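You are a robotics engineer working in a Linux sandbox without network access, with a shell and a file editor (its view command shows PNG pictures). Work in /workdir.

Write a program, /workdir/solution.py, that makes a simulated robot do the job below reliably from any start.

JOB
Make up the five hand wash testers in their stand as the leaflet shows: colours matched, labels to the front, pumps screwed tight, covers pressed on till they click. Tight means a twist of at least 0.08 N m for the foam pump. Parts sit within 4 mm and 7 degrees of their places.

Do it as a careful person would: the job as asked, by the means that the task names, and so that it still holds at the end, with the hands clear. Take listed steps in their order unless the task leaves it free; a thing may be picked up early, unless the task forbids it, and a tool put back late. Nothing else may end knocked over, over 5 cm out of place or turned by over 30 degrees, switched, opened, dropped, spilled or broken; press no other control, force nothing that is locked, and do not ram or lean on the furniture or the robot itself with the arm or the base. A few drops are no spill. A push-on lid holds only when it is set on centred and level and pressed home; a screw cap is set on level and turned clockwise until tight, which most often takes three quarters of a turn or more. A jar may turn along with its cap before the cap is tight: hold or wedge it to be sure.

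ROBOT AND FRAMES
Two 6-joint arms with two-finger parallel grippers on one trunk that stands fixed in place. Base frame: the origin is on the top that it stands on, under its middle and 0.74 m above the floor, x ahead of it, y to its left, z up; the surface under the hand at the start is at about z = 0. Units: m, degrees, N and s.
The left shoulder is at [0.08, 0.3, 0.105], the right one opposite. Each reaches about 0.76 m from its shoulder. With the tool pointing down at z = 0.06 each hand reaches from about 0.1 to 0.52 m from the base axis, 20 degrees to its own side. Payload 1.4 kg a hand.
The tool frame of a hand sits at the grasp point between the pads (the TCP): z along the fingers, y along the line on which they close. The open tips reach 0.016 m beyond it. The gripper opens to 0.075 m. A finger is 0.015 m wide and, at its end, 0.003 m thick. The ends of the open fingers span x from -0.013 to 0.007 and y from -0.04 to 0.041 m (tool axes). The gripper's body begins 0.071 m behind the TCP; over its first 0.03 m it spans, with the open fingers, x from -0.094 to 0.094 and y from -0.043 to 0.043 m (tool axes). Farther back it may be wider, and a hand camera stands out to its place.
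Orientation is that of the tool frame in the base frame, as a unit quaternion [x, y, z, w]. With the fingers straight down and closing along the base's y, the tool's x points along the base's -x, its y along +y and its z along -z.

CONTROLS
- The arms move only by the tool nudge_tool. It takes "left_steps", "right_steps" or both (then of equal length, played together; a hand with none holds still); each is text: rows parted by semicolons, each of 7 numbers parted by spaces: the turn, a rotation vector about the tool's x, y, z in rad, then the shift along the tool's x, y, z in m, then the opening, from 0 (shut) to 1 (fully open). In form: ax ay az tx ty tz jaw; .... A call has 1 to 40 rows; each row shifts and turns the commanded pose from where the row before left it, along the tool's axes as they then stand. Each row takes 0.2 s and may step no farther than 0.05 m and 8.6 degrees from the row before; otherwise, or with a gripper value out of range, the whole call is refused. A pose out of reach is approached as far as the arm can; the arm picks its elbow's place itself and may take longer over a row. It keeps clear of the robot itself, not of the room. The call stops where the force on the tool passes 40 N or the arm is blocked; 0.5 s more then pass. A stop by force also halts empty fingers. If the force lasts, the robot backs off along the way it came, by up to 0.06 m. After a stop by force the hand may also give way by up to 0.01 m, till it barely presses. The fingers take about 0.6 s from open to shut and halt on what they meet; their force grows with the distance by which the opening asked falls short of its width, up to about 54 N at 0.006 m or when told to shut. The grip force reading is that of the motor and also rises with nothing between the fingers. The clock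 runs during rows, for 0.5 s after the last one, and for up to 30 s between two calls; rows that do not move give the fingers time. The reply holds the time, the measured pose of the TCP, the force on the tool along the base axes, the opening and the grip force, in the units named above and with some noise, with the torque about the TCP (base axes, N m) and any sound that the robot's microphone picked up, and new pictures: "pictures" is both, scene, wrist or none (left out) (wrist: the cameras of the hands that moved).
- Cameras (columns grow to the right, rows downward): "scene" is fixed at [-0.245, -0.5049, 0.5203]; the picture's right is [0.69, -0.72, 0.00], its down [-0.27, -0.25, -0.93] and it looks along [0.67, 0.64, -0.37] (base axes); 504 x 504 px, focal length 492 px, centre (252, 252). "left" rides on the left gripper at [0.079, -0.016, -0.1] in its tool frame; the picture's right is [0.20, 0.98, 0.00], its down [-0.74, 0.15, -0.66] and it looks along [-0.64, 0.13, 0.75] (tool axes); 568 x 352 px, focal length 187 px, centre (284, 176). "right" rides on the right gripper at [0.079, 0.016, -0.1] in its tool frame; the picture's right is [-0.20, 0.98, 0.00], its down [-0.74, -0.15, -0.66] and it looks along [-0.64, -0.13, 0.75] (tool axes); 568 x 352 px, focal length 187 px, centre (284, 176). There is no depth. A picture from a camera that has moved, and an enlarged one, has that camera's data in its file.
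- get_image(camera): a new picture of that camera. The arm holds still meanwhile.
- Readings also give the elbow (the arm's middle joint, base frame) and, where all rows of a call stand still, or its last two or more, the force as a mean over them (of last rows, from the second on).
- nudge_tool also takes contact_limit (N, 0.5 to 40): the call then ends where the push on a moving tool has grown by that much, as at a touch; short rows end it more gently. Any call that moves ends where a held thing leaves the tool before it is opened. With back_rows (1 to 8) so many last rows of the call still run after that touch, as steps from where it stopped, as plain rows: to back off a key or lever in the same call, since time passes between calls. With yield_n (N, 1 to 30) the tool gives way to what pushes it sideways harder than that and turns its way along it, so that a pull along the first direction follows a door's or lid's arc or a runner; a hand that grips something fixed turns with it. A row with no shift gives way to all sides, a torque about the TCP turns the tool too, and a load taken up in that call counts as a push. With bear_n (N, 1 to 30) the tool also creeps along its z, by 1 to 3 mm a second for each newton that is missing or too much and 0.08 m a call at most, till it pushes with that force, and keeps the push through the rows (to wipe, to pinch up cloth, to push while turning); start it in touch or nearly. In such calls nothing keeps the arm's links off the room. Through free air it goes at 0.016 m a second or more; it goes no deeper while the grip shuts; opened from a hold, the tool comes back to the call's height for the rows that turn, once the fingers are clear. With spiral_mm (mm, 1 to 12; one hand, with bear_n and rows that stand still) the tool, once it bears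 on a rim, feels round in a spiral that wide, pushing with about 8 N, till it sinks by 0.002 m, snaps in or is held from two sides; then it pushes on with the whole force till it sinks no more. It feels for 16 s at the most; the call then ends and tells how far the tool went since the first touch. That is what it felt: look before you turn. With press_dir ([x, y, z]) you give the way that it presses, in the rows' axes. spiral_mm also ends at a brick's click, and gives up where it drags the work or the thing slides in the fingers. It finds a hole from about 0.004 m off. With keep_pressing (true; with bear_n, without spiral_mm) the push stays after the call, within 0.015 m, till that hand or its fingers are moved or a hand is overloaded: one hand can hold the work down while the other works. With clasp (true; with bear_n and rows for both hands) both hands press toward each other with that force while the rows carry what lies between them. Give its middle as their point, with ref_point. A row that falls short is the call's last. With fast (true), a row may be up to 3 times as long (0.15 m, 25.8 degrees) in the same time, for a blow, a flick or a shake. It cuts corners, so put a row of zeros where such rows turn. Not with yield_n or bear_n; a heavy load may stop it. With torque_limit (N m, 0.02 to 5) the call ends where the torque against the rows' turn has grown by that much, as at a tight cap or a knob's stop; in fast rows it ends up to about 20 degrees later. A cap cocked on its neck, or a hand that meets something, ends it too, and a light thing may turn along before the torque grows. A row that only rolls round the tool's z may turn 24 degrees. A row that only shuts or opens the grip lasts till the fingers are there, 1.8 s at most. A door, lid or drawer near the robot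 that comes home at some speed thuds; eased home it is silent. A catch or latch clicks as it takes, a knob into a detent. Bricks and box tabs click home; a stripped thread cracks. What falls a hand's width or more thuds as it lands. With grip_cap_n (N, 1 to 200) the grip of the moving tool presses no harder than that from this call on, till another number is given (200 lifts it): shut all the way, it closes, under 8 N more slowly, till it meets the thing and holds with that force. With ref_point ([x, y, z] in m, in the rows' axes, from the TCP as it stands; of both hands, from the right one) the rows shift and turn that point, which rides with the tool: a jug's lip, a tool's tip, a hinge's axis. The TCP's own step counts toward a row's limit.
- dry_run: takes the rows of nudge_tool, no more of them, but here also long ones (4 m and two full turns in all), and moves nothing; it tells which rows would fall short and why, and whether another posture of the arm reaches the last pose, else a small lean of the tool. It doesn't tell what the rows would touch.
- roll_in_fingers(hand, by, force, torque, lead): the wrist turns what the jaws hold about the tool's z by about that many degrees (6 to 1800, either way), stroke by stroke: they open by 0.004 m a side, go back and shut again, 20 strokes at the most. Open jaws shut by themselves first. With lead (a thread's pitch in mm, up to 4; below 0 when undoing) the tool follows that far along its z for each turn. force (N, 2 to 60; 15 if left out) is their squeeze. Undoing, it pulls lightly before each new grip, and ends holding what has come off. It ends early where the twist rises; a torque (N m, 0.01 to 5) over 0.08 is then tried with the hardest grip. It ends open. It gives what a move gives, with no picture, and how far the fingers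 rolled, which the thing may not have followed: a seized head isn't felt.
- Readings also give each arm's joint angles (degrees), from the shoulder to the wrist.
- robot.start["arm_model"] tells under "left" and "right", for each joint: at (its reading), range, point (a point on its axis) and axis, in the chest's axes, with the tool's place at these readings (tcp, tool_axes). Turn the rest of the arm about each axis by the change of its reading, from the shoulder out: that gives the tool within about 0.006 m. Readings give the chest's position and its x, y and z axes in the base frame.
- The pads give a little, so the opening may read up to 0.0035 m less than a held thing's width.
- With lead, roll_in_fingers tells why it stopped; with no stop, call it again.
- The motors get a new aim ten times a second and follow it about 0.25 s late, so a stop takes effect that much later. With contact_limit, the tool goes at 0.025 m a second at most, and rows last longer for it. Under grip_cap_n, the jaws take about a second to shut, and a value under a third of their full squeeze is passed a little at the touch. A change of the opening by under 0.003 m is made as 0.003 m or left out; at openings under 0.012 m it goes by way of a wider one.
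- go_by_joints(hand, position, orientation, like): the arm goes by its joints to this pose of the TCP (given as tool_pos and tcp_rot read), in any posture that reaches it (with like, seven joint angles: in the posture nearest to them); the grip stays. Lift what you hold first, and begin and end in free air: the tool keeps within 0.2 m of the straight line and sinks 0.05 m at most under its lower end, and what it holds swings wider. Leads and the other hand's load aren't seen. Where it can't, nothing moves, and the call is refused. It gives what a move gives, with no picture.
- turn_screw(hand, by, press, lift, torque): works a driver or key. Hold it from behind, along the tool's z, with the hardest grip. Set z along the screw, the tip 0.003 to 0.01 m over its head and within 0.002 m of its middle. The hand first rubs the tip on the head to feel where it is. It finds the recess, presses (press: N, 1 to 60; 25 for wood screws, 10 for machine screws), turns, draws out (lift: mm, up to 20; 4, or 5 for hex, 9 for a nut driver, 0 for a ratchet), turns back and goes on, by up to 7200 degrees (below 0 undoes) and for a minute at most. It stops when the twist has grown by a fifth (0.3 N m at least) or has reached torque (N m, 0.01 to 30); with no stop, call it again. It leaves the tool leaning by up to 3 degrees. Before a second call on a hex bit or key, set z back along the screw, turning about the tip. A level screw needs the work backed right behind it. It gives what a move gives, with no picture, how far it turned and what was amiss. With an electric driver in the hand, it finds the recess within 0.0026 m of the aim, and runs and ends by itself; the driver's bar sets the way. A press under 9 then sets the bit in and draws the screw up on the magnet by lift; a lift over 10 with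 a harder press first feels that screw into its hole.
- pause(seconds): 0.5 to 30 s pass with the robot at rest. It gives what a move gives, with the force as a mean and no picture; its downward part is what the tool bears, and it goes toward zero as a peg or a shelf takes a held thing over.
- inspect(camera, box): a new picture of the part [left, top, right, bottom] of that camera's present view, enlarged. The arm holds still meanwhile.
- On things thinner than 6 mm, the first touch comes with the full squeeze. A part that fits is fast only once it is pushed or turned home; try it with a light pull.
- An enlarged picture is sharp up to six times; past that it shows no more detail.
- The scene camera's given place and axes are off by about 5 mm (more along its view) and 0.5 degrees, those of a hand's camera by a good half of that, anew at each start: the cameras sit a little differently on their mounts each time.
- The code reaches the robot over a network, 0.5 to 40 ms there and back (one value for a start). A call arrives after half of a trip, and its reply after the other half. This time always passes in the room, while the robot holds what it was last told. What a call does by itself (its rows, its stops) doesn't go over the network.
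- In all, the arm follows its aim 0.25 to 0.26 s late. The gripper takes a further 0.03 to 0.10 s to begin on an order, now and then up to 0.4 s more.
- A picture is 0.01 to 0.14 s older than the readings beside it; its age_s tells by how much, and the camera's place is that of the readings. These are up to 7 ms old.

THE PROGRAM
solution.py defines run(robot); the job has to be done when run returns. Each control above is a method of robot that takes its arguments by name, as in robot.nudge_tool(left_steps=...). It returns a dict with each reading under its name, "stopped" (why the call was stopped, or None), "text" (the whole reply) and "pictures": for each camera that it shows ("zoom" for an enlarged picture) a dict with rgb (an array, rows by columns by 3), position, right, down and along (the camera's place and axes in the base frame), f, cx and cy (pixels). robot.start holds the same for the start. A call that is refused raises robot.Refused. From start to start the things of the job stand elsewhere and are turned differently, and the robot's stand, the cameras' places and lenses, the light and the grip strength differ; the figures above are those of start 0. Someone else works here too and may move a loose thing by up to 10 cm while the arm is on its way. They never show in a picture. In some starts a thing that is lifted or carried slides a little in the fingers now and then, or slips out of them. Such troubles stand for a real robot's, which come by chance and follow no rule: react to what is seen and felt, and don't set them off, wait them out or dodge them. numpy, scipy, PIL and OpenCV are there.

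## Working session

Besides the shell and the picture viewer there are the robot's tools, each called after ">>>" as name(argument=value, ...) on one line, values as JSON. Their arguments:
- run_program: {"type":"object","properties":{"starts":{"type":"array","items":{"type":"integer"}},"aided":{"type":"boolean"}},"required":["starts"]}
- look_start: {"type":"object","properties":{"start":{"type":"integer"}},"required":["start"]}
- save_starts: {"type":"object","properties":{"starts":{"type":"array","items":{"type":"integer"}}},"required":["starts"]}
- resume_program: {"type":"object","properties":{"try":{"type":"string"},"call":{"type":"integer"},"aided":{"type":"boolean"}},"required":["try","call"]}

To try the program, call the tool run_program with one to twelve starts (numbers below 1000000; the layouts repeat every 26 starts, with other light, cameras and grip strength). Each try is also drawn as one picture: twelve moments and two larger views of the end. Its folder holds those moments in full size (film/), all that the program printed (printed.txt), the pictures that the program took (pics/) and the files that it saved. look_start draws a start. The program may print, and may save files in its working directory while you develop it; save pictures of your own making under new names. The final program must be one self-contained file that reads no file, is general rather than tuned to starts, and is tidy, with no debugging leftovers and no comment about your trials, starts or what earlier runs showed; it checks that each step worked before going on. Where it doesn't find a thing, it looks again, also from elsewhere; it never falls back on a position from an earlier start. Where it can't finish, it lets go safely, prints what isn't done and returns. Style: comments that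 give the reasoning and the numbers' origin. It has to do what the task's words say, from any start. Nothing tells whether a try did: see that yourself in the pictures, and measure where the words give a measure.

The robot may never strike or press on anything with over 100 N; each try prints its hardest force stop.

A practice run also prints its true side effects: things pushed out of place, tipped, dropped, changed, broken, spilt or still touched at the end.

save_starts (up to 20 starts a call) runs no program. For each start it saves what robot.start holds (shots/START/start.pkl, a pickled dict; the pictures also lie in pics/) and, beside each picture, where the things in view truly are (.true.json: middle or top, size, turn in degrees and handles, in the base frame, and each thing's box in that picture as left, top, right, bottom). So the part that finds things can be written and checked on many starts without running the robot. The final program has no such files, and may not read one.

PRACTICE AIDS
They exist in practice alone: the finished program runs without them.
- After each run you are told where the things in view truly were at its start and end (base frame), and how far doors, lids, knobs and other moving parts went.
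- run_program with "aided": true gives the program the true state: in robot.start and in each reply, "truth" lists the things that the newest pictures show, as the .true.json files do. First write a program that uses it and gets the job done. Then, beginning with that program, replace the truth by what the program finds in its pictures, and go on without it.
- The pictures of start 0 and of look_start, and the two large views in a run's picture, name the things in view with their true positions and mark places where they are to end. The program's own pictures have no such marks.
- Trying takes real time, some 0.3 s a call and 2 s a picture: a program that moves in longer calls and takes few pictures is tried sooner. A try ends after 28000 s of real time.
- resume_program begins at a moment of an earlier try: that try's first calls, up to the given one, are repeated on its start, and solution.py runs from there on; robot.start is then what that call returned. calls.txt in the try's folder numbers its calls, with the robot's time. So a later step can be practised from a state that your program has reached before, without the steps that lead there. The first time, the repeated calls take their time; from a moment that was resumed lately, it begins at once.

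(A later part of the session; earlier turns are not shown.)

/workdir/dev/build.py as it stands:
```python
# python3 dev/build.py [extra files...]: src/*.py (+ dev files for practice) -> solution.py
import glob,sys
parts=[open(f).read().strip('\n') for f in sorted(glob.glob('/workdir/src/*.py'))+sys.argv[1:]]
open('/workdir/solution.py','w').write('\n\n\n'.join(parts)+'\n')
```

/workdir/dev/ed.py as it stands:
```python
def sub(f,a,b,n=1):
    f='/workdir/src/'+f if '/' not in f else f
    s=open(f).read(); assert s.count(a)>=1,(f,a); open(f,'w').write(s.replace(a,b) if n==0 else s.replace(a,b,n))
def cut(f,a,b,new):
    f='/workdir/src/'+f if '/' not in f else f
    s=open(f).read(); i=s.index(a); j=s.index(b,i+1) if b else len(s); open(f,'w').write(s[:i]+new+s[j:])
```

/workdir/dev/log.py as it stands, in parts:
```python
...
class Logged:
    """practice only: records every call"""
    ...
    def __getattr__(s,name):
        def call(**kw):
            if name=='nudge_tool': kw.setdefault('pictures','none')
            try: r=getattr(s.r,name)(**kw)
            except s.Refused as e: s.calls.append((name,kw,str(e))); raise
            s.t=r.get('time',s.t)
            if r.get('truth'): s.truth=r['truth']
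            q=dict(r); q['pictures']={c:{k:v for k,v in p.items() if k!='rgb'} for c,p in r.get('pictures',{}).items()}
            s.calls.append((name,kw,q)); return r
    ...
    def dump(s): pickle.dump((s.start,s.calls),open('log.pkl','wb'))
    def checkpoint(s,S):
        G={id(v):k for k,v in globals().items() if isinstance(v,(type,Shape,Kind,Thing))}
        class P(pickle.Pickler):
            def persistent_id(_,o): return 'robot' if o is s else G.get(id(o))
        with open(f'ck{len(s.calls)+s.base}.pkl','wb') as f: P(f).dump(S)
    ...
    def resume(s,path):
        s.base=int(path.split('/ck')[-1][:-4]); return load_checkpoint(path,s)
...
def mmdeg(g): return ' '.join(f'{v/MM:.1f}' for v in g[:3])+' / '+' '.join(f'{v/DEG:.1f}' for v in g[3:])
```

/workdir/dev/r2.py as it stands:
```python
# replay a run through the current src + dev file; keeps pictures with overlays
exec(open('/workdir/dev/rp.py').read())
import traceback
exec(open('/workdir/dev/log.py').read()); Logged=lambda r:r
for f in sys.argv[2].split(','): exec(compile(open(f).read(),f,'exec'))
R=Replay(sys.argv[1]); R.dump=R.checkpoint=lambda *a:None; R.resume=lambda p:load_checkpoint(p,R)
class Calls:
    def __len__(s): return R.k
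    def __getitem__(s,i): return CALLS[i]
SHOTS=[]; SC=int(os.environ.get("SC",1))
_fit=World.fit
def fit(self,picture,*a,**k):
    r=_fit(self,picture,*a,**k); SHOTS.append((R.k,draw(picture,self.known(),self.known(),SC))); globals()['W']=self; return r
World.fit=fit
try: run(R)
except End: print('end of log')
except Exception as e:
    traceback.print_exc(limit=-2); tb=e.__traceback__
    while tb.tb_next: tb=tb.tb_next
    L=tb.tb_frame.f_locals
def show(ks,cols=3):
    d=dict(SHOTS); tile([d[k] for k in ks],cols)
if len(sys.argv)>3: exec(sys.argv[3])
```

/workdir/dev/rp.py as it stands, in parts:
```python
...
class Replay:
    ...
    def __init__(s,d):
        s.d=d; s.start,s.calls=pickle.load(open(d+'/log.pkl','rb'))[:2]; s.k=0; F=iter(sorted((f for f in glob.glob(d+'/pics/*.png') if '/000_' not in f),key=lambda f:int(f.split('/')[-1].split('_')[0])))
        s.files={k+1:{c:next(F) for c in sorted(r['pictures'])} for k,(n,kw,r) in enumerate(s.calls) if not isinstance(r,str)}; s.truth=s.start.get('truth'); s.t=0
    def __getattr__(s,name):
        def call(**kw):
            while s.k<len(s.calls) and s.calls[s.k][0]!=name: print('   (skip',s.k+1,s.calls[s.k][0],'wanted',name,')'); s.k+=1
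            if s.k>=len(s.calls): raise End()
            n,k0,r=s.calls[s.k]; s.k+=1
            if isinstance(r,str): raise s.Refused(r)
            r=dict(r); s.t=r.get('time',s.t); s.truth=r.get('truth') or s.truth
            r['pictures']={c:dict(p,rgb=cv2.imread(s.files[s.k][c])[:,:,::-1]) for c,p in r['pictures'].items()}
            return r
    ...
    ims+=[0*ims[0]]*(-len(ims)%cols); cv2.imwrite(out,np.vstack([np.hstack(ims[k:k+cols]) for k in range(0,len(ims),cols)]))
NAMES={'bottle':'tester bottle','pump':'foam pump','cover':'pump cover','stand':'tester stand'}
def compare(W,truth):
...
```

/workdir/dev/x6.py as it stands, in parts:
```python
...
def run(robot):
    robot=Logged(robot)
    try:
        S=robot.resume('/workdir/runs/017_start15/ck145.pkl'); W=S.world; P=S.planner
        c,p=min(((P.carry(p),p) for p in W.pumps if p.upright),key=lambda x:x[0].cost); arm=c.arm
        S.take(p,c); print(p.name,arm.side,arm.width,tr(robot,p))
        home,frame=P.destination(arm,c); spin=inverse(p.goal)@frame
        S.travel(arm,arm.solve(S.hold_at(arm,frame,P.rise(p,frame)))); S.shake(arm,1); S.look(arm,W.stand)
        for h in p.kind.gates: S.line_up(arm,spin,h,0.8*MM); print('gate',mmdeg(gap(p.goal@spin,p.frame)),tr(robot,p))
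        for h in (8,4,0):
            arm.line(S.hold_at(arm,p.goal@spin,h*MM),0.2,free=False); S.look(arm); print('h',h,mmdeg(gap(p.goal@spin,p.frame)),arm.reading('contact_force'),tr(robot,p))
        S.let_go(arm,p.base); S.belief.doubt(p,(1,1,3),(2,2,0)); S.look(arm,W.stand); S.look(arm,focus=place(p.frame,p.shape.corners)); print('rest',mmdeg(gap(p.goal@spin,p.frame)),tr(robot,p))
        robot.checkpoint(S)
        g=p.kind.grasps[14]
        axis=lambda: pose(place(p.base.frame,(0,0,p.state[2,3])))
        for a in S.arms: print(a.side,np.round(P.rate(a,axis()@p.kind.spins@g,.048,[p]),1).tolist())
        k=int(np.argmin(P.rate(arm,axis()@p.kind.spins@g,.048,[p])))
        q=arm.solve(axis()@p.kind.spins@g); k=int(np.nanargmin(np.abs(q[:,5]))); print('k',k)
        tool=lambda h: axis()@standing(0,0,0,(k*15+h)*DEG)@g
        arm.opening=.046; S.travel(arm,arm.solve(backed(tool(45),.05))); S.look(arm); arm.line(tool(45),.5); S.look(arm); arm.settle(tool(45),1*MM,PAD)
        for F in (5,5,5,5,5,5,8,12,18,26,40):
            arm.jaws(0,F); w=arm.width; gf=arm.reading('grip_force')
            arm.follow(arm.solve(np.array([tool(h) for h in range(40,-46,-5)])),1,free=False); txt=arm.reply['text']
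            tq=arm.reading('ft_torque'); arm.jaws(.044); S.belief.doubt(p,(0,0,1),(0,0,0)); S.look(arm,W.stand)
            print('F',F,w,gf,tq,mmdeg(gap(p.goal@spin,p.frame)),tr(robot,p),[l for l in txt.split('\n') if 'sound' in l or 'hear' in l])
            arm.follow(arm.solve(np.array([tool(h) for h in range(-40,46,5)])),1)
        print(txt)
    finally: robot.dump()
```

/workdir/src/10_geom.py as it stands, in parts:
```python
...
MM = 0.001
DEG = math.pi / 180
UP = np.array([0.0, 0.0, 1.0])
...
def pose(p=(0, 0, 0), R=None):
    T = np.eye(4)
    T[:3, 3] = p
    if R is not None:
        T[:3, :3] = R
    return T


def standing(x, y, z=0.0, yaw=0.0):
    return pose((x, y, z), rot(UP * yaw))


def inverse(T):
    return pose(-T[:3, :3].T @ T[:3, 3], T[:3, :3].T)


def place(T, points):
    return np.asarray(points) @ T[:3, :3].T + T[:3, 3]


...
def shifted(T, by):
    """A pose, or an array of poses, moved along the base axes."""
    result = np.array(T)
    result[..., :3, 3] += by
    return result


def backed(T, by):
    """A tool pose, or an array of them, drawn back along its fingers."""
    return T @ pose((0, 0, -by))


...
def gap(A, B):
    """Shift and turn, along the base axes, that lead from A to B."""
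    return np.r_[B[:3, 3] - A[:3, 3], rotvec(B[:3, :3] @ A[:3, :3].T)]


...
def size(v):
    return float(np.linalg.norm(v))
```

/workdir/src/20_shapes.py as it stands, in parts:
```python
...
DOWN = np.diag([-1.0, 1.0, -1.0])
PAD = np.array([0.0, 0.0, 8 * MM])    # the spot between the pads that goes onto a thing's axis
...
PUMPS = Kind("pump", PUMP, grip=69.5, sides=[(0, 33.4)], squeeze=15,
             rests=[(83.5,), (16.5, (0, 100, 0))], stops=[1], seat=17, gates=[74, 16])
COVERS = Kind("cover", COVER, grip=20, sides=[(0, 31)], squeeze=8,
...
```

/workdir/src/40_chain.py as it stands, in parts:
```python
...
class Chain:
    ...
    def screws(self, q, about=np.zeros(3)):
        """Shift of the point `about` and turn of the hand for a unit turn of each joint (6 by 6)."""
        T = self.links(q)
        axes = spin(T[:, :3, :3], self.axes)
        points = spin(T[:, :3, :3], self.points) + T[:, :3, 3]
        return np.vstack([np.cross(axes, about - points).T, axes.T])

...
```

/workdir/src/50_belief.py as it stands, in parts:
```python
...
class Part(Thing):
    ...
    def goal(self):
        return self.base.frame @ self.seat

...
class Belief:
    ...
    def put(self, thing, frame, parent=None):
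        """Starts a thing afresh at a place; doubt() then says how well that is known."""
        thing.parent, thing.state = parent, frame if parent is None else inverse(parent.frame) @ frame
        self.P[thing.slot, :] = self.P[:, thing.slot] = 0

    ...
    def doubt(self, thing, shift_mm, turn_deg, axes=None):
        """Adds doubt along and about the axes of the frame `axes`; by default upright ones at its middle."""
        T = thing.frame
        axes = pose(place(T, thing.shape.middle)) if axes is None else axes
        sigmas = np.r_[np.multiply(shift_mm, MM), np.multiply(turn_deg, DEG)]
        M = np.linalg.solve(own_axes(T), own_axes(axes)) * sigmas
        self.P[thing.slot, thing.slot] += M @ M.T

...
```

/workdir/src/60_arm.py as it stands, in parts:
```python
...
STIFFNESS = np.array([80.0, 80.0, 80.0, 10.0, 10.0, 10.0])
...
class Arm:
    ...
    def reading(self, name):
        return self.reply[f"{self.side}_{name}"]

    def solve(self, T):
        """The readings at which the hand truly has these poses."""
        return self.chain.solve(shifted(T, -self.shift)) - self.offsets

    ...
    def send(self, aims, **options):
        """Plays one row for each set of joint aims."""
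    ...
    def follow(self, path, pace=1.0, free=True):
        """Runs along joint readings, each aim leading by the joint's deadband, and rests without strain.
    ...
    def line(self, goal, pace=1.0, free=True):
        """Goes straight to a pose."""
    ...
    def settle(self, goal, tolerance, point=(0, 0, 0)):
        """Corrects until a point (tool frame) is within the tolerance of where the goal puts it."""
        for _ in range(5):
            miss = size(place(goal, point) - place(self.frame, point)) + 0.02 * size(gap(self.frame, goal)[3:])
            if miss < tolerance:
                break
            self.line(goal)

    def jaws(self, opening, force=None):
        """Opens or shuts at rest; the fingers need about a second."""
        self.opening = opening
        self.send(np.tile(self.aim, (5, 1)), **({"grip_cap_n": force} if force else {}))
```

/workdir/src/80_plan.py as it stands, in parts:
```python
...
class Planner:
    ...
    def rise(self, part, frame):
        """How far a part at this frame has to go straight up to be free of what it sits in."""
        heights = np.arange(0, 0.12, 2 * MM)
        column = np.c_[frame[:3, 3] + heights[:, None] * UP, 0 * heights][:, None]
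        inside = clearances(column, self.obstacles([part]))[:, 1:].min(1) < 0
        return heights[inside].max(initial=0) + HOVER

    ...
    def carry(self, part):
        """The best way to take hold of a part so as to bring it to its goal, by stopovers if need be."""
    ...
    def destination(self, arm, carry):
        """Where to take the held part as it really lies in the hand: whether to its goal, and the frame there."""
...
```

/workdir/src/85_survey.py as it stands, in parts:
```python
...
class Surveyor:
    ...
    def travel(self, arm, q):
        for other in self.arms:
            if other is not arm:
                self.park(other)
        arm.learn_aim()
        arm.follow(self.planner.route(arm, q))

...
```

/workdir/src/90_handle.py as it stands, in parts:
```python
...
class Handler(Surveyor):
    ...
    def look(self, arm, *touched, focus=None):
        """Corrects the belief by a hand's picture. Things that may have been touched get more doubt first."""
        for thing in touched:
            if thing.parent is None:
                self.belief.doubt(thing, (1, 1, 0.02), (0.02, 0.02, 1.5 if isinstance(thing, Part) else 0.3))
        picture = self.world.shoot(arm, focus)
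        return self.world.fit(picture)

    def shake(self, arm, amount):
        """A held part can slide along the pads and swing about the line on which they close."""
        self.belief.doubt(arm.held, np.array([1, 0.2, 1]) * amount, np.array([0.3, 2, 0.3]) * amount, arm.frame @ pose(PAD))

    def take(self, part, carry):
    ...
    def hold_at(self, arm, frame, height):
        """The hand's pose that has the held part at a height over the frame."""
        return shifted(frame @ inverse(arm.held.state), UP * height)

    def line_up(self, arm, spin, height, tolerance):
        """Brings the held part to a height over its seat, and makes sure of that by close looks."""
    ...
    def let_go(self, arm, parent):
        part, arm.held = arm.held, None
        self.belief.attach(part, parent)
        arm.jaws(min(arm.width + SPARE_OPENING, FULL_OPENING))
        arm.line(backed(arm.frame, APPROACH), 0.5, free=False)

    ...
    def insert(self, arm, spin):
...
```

View /workdir/dev/m.png

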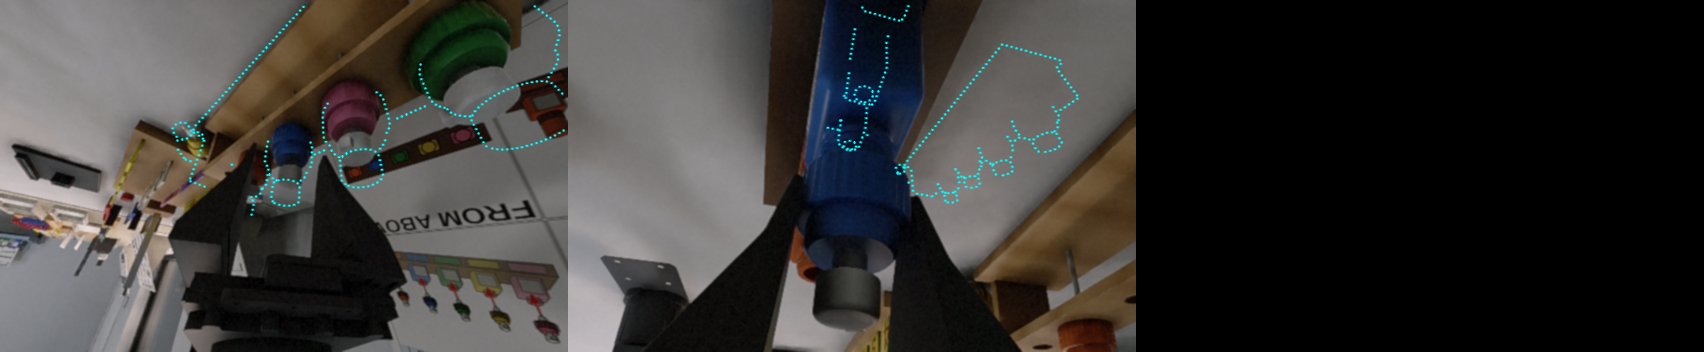

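```bash
cd /workdir
python3 - <<'E'
import sys; sys.path.insert(0,'/workdir/dev')
from ed import *
sub('/workdir/dev/log.py',"{c:{k:v for k,v in p.items() if k!='rgb'} for c,p","{c:dict(p,rgb=cv2.imencode('.png',np.ascontiguousarray(p['rgb']),[cv2.IMWRITE_PNG_COMPRESSION,1])[1]) for c,p")
sub('/workdir/dev/rp.py',"dict(p,rgb=cv2.imread(s.files[s.k][c])[:,:,::-1])","dict(p,rgb=cv2.imdecode(p['rgb'],1) if 'rgb' in p else cv2.imread(s.files[s.k][c])[:,:,::-1])")
sub('/workdir/dev/rp.py',"{c:next(F) for c","{c:next(F,None) for c")
sub('20_shapes.py','seat=17, gates=[74, 16]','seat=16.5, gates=[75, 16]')
E
sed -n 140,152p runs/018_start15/calls.txt | cut -c1-100; ls runs/018_start15/pics | wc -l; wc -l runs/018_start15/calls.txt; head -3 runs/018_start15/calls.txt | cut -c1-100
cat > dev/x7.py <<'E'
def tr(robot,part):
    nm={'bottle':'tester bottle','pump':'foam pump','cover':'pump cover'}[part.kind.name]
    c=place(part.frame,part.shape.middle); T=[t for t in robot.truth if t['name']==nm]
    if not T: return None
    t=min(T,key=lambda t:size(np.array(t['centre'])-c)); return t['centre'],t['yaw'],t['tilt']
def heard(arm): return [l for l in arm.reply['text'].split('\n') if not l.startswith(('left','right','chest','time'))]
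def run(robot):
    robot=Logged(robot)
    try:
        S=robot.resume('/workdir/runs/018_start15/ck180.pkl'); W=S.world; P=S.planner; arm=S.arms[0]; p=W.pumps[3]
        for x in W.pumps: x.seat[2,3]=.0165
        g=p.kind.grasps[14]; k=20
        tool=lambda h,z: p.goal@standing(0,0,z,(k*15+h)*DEG)@g
        z=6*MM; arm.opening=.046; S.travel(arm,arm.solve(backed(tool(80,z),.05))); S.look(arm); arm.line(tool(80,z),.5); S.look(arm); arm.settle(tool(80,z),1*MM,PAD)
        for i in range(7):
            arm.jaws(0,20)
            arm.follow(arm.solve(np.array([tool(h,z) for h in range(75,-81,-5)])),1,free=False); hd=heard(arm)
            tq=arm.reading('ft_torque'); arm.jaws(.044); S.belief.put(p,shifted(p.goal,UP*z),p.base); S.belief.doubt(p,(.5,.5,3),(1,1,0)); s=S.look(arm,W.stand,focus=place(p.frame,p.shape.corners[-80:]))
            print(tq,mmdeg(gap(p.goal,p.frame)),s[p],tr(robot,p),hd); z=max(z-1.3*MM,0)
            if tq[2]>.12: break
            arm.follow(arm.solve(np.array([tool(h,z) for h in range(-75,81,5)])),1)
        arm.line(backed(arm.frame,.06),.5); S.look(arm)
        p=W.covers[3]; c=P.carry(p); S.take(p,c); print(p.name,arm.width,tr(robot,p))
        home,frame=P.destination(arm,c); spin=inverse(p.goal)@frame
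        S.travel(arm,arm.solve(S.hold_at(arm,frame,P.rise(p,frame)))); S.shake(arm,1); S.look(arm,W.stand)
        for h in p.kind.gates: S.line_up(arm,spin,h,0.8*MM); print('gate',mmdeg(gap(p.goal@spin,p.frame)),tr(robot,p))
        for h in (7,4,1):
            arm.line(S.hold_at(arm,p.goal@spin,h*MM),0.2,free=False); S.shake(arm,1); S.look(arm); print('h',h,mmdeg(gap(p.goal@spin,p.frame)),arm.reading('contact_force'),tr(robot,p))
        S.let_go(arm,p.base); S.belief.doubt(p,(1,1,3),(2,2,0)); S.look(arm,W.stand); S.look(arm,focus=place(p.frame,p.shape.corners)); print('rest',mmdeg(gap(p.goal@spin,p.frame)),tr(robot,p))
        robot.checkpoint(S)
        top=lambda z: p.goal@standing(0,0,.0342+z,k*15*DEG)@pose((0,0,0),DOWN)@pose((-.001,0,-.016))
        arm.opening=.012; S.travel(arm,arm.solve(top(.02))); S.look(arm); arm.line(top(.008),.4); arm.settle(top(.008),1*MM)
        q=arm.q; J=arm.chain.screws(q,arm.frame[:3,3]); q0=arm.solve(top(.002))
        for F in (3,6,10,15,20,25,30,35):
            aim=q0+(J.T@np.r_[0,0,-F,0,0,0])/STIFFNESS
            arm.send(np.vstack([np.linspace(arm.aim,aim,3)[1:],aim,aim])); hd=heard(arm); S.look(arm)
            print('F',F,mmdeg(gap(top(0),arm.frame)),arm.reading('contact_force'),tr(robot,p),hd)
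            if hd: break
        arm.line(top(.04),.4,free=False); S.belief.put(p,p.goal,p.base); S.belief.doubt(p,(.5,.5,3),(1,1,0)); S.look(arm,W.stand); S.look(arm,focus=place(p.frame,p.shape.corners)); print('end',mmdeg(gap(p.goal,p.frame)),tr(robot,p))
    finally: robot.dump()
E
python3 dev/build.py dev/log.py dev/x7.py
```

```text
140 234.5 s nudge_tool
141 234.5 s inspect
142 236.8 s nudge_tool
143 238.5 s nudge_tool
144 240.6 s nudge_tool
145 240.7 s get_image
146 246.8 s nudge_tool
147 246.8 s get_image
148 248.7 s nudge_tool
149 248.7 s get_image
150 250.4 s nudge_tool
151 250.4 s get_image
152 253.1 s nudge_tool
62
240 runs/018_start15/calls.txt
1 0.8 s go_by_joints
2 4.0 s nudge_tool
3 4.7 s go_by_joints
```

>>> resume_program(try="018_start15", call=180, aided=true)

```text
start 15: the program crashed; ended at 290 s after 7 calls; force stops 0; side effects: pb pump aqua is still touched; picture: runs/019_start15/film.png
truly, at the start (base frame, m): tester stand middle [0.223, 0.166, 0.017], turned -92.0 degrees; tester bottle middle [0.311, 0.064, 0.044], turned 136.0 degrees; tester bottle middle [0.416, 0.389, 0.044], turned -28.0 degrees; tester bottle middle [0.352, 0.15, 0.044], turned -6.0 degrees; tester bottle middle [0.406, 0.295, 0.044], turned 118.0 degrees; tester bottle middle [0.172, 0.417, 0.044], turned 89.0 degrees; foam pump middle [0.406, 0.036, 0.065], turned -91.0 degrees; pump cover middle [0.335, 0.332, 0.017], turned 85.0 degrees; foam pump middle [0.383, -0.178, 0.018], turned -155.0 degrees; pump cover middle [0.335, 0.258, 0.017], turned -37.0 degrees; foam pump middle [0.407, 0.086, 0.065], turned 9.0 degrees; pump cover middle [0.317, 0.39, 0.017], turned 82.0 degrees; foam pump middle [0.405, -0.014, 0.065], turned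 59.0 degrees; pump cover middle [0.347, 0.203, 0.017], turned 96.0 degrees; foam pump middle [0.404, -0.064, 0.065], turned 109.0 degrees; pump cover middle [0.361, 0.459, 0.017], turned -173.0 degrees
truly, at the end (base frame, m): tester stand middle [0.223, 0.166, 0.017], turned -92.0 degrees; tester bottle middle [0.226, 0.318, 0.052], turned -92.0 degrees; tester bottle middle [0.224, 0.242, 0.052], turned -92.0 degrees; tester bottle middle [0.223, 0.167, 0.052], turned -93.0 degrees; tester bottle middle [0.221, 0.09, 0.052], turned -92.0 degrees; tester bottle middle [0.218, 0.015, 0.052], turned -91.0 degrees; foam pump middle [0.406, 0.036, 0.065], turned -91.0 degrees; pump cover middle [0.335, 0.332, 0.017], turned 85.0 degrees; foam pump middle [0.383, -0.178, 0.018], turned -155.0 degrees; pump cover middle [0.335, 0.258, 0.017], turned -37.0 degrees; foam pump middle [0.407, 0.086, 0.065], turned 9.0 degrees; pump cover middle [0.317, 0.39, 0.017], turned 82.0 degrees; foam pump middle [0.222, 0.091, 0.085], turned 24.0 degrees; pump cover middle [0.347, 0.203, 0.017], turned 96.0 degrees; foam pump middle [0.403, -0.064, 0.065], turned 109.0 degrees; pump cover middle [0.361, 0.459, 0.017], turned -173.0 degrees
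Traceback (most recent call last):
  File "solution.py", line 1589, in run
    arm.follow(arm.solve(np.array([tool(h,z) for h in range(75,-81,-5)])),1,free=False); hd=heard(arm)
    ~~~~~~~~~~^^^^^^^^^^^^^^^^^^^^^^^^^^^^^^^^^^^^^^^^^^^^^^^^^^^^^^^^^^^^^^^^^^^^^^^^^
  File "solution.py", line 891, in follow
    raise Trouble(f"a pose is out of the {self.side} arm's reach")
<run_path>.Trouble: a pose is out of the left arm's reach
```

```bash
cd /workdir && sed -i 's/k=20$/k=26/' dev/x7.py && python3 dev/build.py dev/log.py dev/x7.py
```

```text
(no output)
```

>>> resume_program(try="018_start15", call=180, aided=true)

```text
start 15: the program ran to its end; ended at 433 s after 90 calls; force stops 0; side effects: none; picture: runs/020_start15/film.png
truly, at the start (base frame, m): tester stand middle [0.223, 0.166, 0.017], turned -92.0 degrees; tester bottle middle [0.311, 0.064, 0.044], turned 136.0 degrees; tester bottle middle [0.416, 0.389, 0.044], turned -28.0 degrees; tester bottle middle [0.352, 0.15, 0.044], turned -6.0 degrees; tester bottle middle [0.406, 0.295, 0.044], turned 118.0 degrees; tester bottle middle [0.172, 0.417, 0.044], turned 89.0 degrees; foam pump middle [0.406, 0.036, 0.065], turned -91.0 degrees; pump cover middle [0.335, 0.332, 0.017], turned 85.0 degrees; foam pump middle [0.383, -0.178, 0.018], turned -155.0 degrees; pump cover middle [0.335, 0.258, 0.017], turned -37.0 degrees; foam pump middle [0.407, 0.086, 0.065], turned 9.0 degrees; pump cover middle [0.317, 0.39, 0.017], turned 82.0 degrees; foam pump middle [0.405, -0.014, 0.065], turned 59.0 degrees; pump cover middle [0.347, 0.203, 0.017], turned 96.0 degrees; foam pump middle [0.404, -0.064, 0.065], turned 109.0 degrees; pump cover middle [0.361, 0.459, 0.017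], turned -173.0 degrees
truly, at the end (base frame, m): tester stand middle [0.223, 0.166, 0.017], turned -92.0 degrees; tester bottle middle [0.226, 0.318, 0.052], turned -92.0 degrees; tester bottle middle [0.224, 0.242, 0.052], turned -92.0 degrees; tester bottle middle [0.223, 0.167, 0.052], turned -93.0 degrees; tester bottle middle [0.221, 0.091, 0.052], turned -92.0 degrees; tester bottle middle [0.218, 0.015, 0.052], turned -91.0 degrees; foam pump middle [0.406, 0.036, 0.065], turned -91.0 degrees; pump cover middle [0.335, 0.332, 0.017], turned 85.0 degrees; foam pump middle [0.383, -0.178, 0.018], turned -155.0 degrees; pump cover middle [0.335, 0.258, 0.017], turned -37.0 degrees; foam pump middle [0.407, 0.086, 0.065], turned 9.0 degrees; pump cover middle [0.317, 0.39, 0.017], turned 82.0 degrees; foam pump middle [0.221, 0.091, 0.075], turned 19.0 degrees; pump cover middle [0.221, 0.091, 0.116], turned -40.0 degrees; foam pump middle [0.403, -0.064, 0.065], turned 109.0 degrees; pump cover middle [0.361, 0.459, 0.017], turned -173.0 degrees
[-0.01, -0.01, 0.0] -0.5 0.2 4.0 / 0.4 0.8 0.0 [200. 132.] ([0.221, 0.09, 0.08], -140.0, 0) []
[0.04, 0.0, 0.02] -0.5 0.4 3.0 / 0.4 0.5 0.0 [196. 129.] ([0.221, 0.091, 0.079], 60.0, 0) []
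[-0.05, -0.04, 0.04] -0.6 0.2 1.6 / 0.0 0.4 0.0 [197. 135.] ([0.221, 0.09, 0.077], -100.0, 0) []
[0.0, -0.02, 0.02] -0.6 0.1 0.4 / -0.2 0.3 -0.0 [196. 125.] ([0.221, 0.091, 0.076], 100.0, 0) []
[-0.06, -0.03, 0.27] -0.4 0.1 0.0 / -0.2 -0.1 -0.0 [201. 128.] ([0.221, 0.09, 0.075], 17.0, 0) []
blue cover 0.0302 ([0.345, 0.203, 0.035], 96.0, 0)
gate -1.9 -3.2 32.1 / -0.1 0.4 -0.2 ([0.218, 0.087, 0.147], -43.0, 1)
gate -0.6 0.1 11.9 / 0.1 0.4 0.1 ([0.22, 0.091, 0.127], -42.0, 1)
h 7 0.3 -0.2 6.2 / -0.2 -0.1 0.1 [-0.1, 0.6, -0.4] ([0.22, 0.091, 0.122], -42.0, 2)
h 4 -0.6 -1.0 2.2 / -0.2 0.1 0.0 [-0.4, 1.1, -0.8] ([0.219, 0.09, 0.118], -42.0, 2)
h 1 0.8 0.4 2.0 / -0.0 -0.3 0.2 [0.1, 0.5, -0.1] ([0.221, 0.091, 0.118], -42.0, 2)
rest 1.0 -0.1 1.3 / -1.1 -0.1 0.0 ([0.221, 0.091, 0.117], -40.0, 0)
F 3 2.1 1.2 2.2 / 0.3 -0.1 0.8 [0.4, -0.3, 0.4] ([0.221, 0.091, 0.117], -40.0, 0) []
F 6 2.4 1.0 0.7 / 0.3 -0.0 0.8 [1.0, 0.5, 4.7] ([0.221, 0.091, 0.117], -40.0, 0) []
F 10 2.3 1.2 0.5 / 0.4 0.0 0.8 [0.8, -0.5, 8.4] ([0.221, 0.091, 0.117], -40.0, 1) []
F 15 2.2 1.2 0.0 / 0.4 0.0 0.8 [0.1, 0.1, 12.7] ([0.221, 0.091, 0.116], -40.0, 1) []
F 20 2.0 0.9 -1.1 / 0.5 0.2 0.8 [-0.1, -1.0, 16.6] ([0.221, 0.091, 0.115], -40.0, 0) ['heard: snap']
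end -0.2 0.2 1.5 / -0.4 0.2 -0.0 ([0.221, 0.091, 0.116], -40.0, 0)
```

```bash
cd /workdir
python3 dev/r2.py runs/020_start15 dev/x7.py "
ks=[k for k,_ in SHOTS]; print(ks); show([ks[i] for i in (2,6,8,10,11,12,13,15,18,19,22,24)])
print([ (k,v) for k,v in R.calls[-4][2].items() if not k.startswith(('left','right','chest','pictures','text','truth'))])
for n,kw,r in R.calls[36:52]:
    if n=='nudge_tool': print(r['left_tool_pos'],r['left_joint angles'],r['left_contact_force'],kw['left_steps'].count(';')+1)
print(W.arms[0].lead/DEG)
" 2>&1 | tail -12
```

```text
[2, 4, 10, 15, 20, 25, 30, 32, 34, 36, 38, 42, 44, 46, 48, 50, 52, 54, 56, 58, 60, 62, 64, 66, 68, 70, 73, 74, 76, 79, 81, 83, 85, 87, 89, 90]
[('stopped', None), ('taken', '')]
[0.3437, 0.1971, 0.0311] [15.4, 7.5, 0.0, 117.6, 54.9, 96.3, 105.1] [-1.0, 0.3, -1.1] 5
[0.3441, 0.1954, 0.0313] [15.5, 7.5, 0.0, 117.6, 54.7, 96.0, 104.7] [0.4, 0.3, -0.4] 4
[0.3443, 0.1954, 0.0314] [15.4, 7.5, 0.0, 117.6, 54.6, 95.9, 104.7] [0.1, 0.4, -0.3] 5
[0.3429, 0.1954, 0.0499] [15.5, 5.9, 0.0, 114.9, 59.0, 95.9, 105.0] [-0.1, 1.2, -0.7] 5
[0.2118, 0.0808, 0.1746] [53.0, -1.5, 0.0, 93.9, 75.8, 87.7, 5.1] [-0.7, -0.5, 0.5] 32
[0.2119, 0.0827, 0.1602] [52.3, -0.7, 0.0, 96.5, 74.3, 87.1, 5.2] [-0.4, 1.1, -0.4] 5
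[0.2096, 0.0804, 0.1615] [53.1, -1.8, 0.0, 97.2, 73.3, 87.1, 4.9] [-1.2, 0.9, -1.8] 4
[0.2137, 0.0835, 0.1618] [52.5, -2.5, 0.0, 97.9, 72.5, 87.9, 4.9] [0.4, -0.9, 1.7] 4
[0.2088, 0.0808, 0.1617] [53.3, -3.3, 0.0, 98.7, 71.9, 87.2, 4.9] [0.7, -1.4, 0.9] 4
[0.54 0.89 0.79 0.88 0.67 0.75]
```

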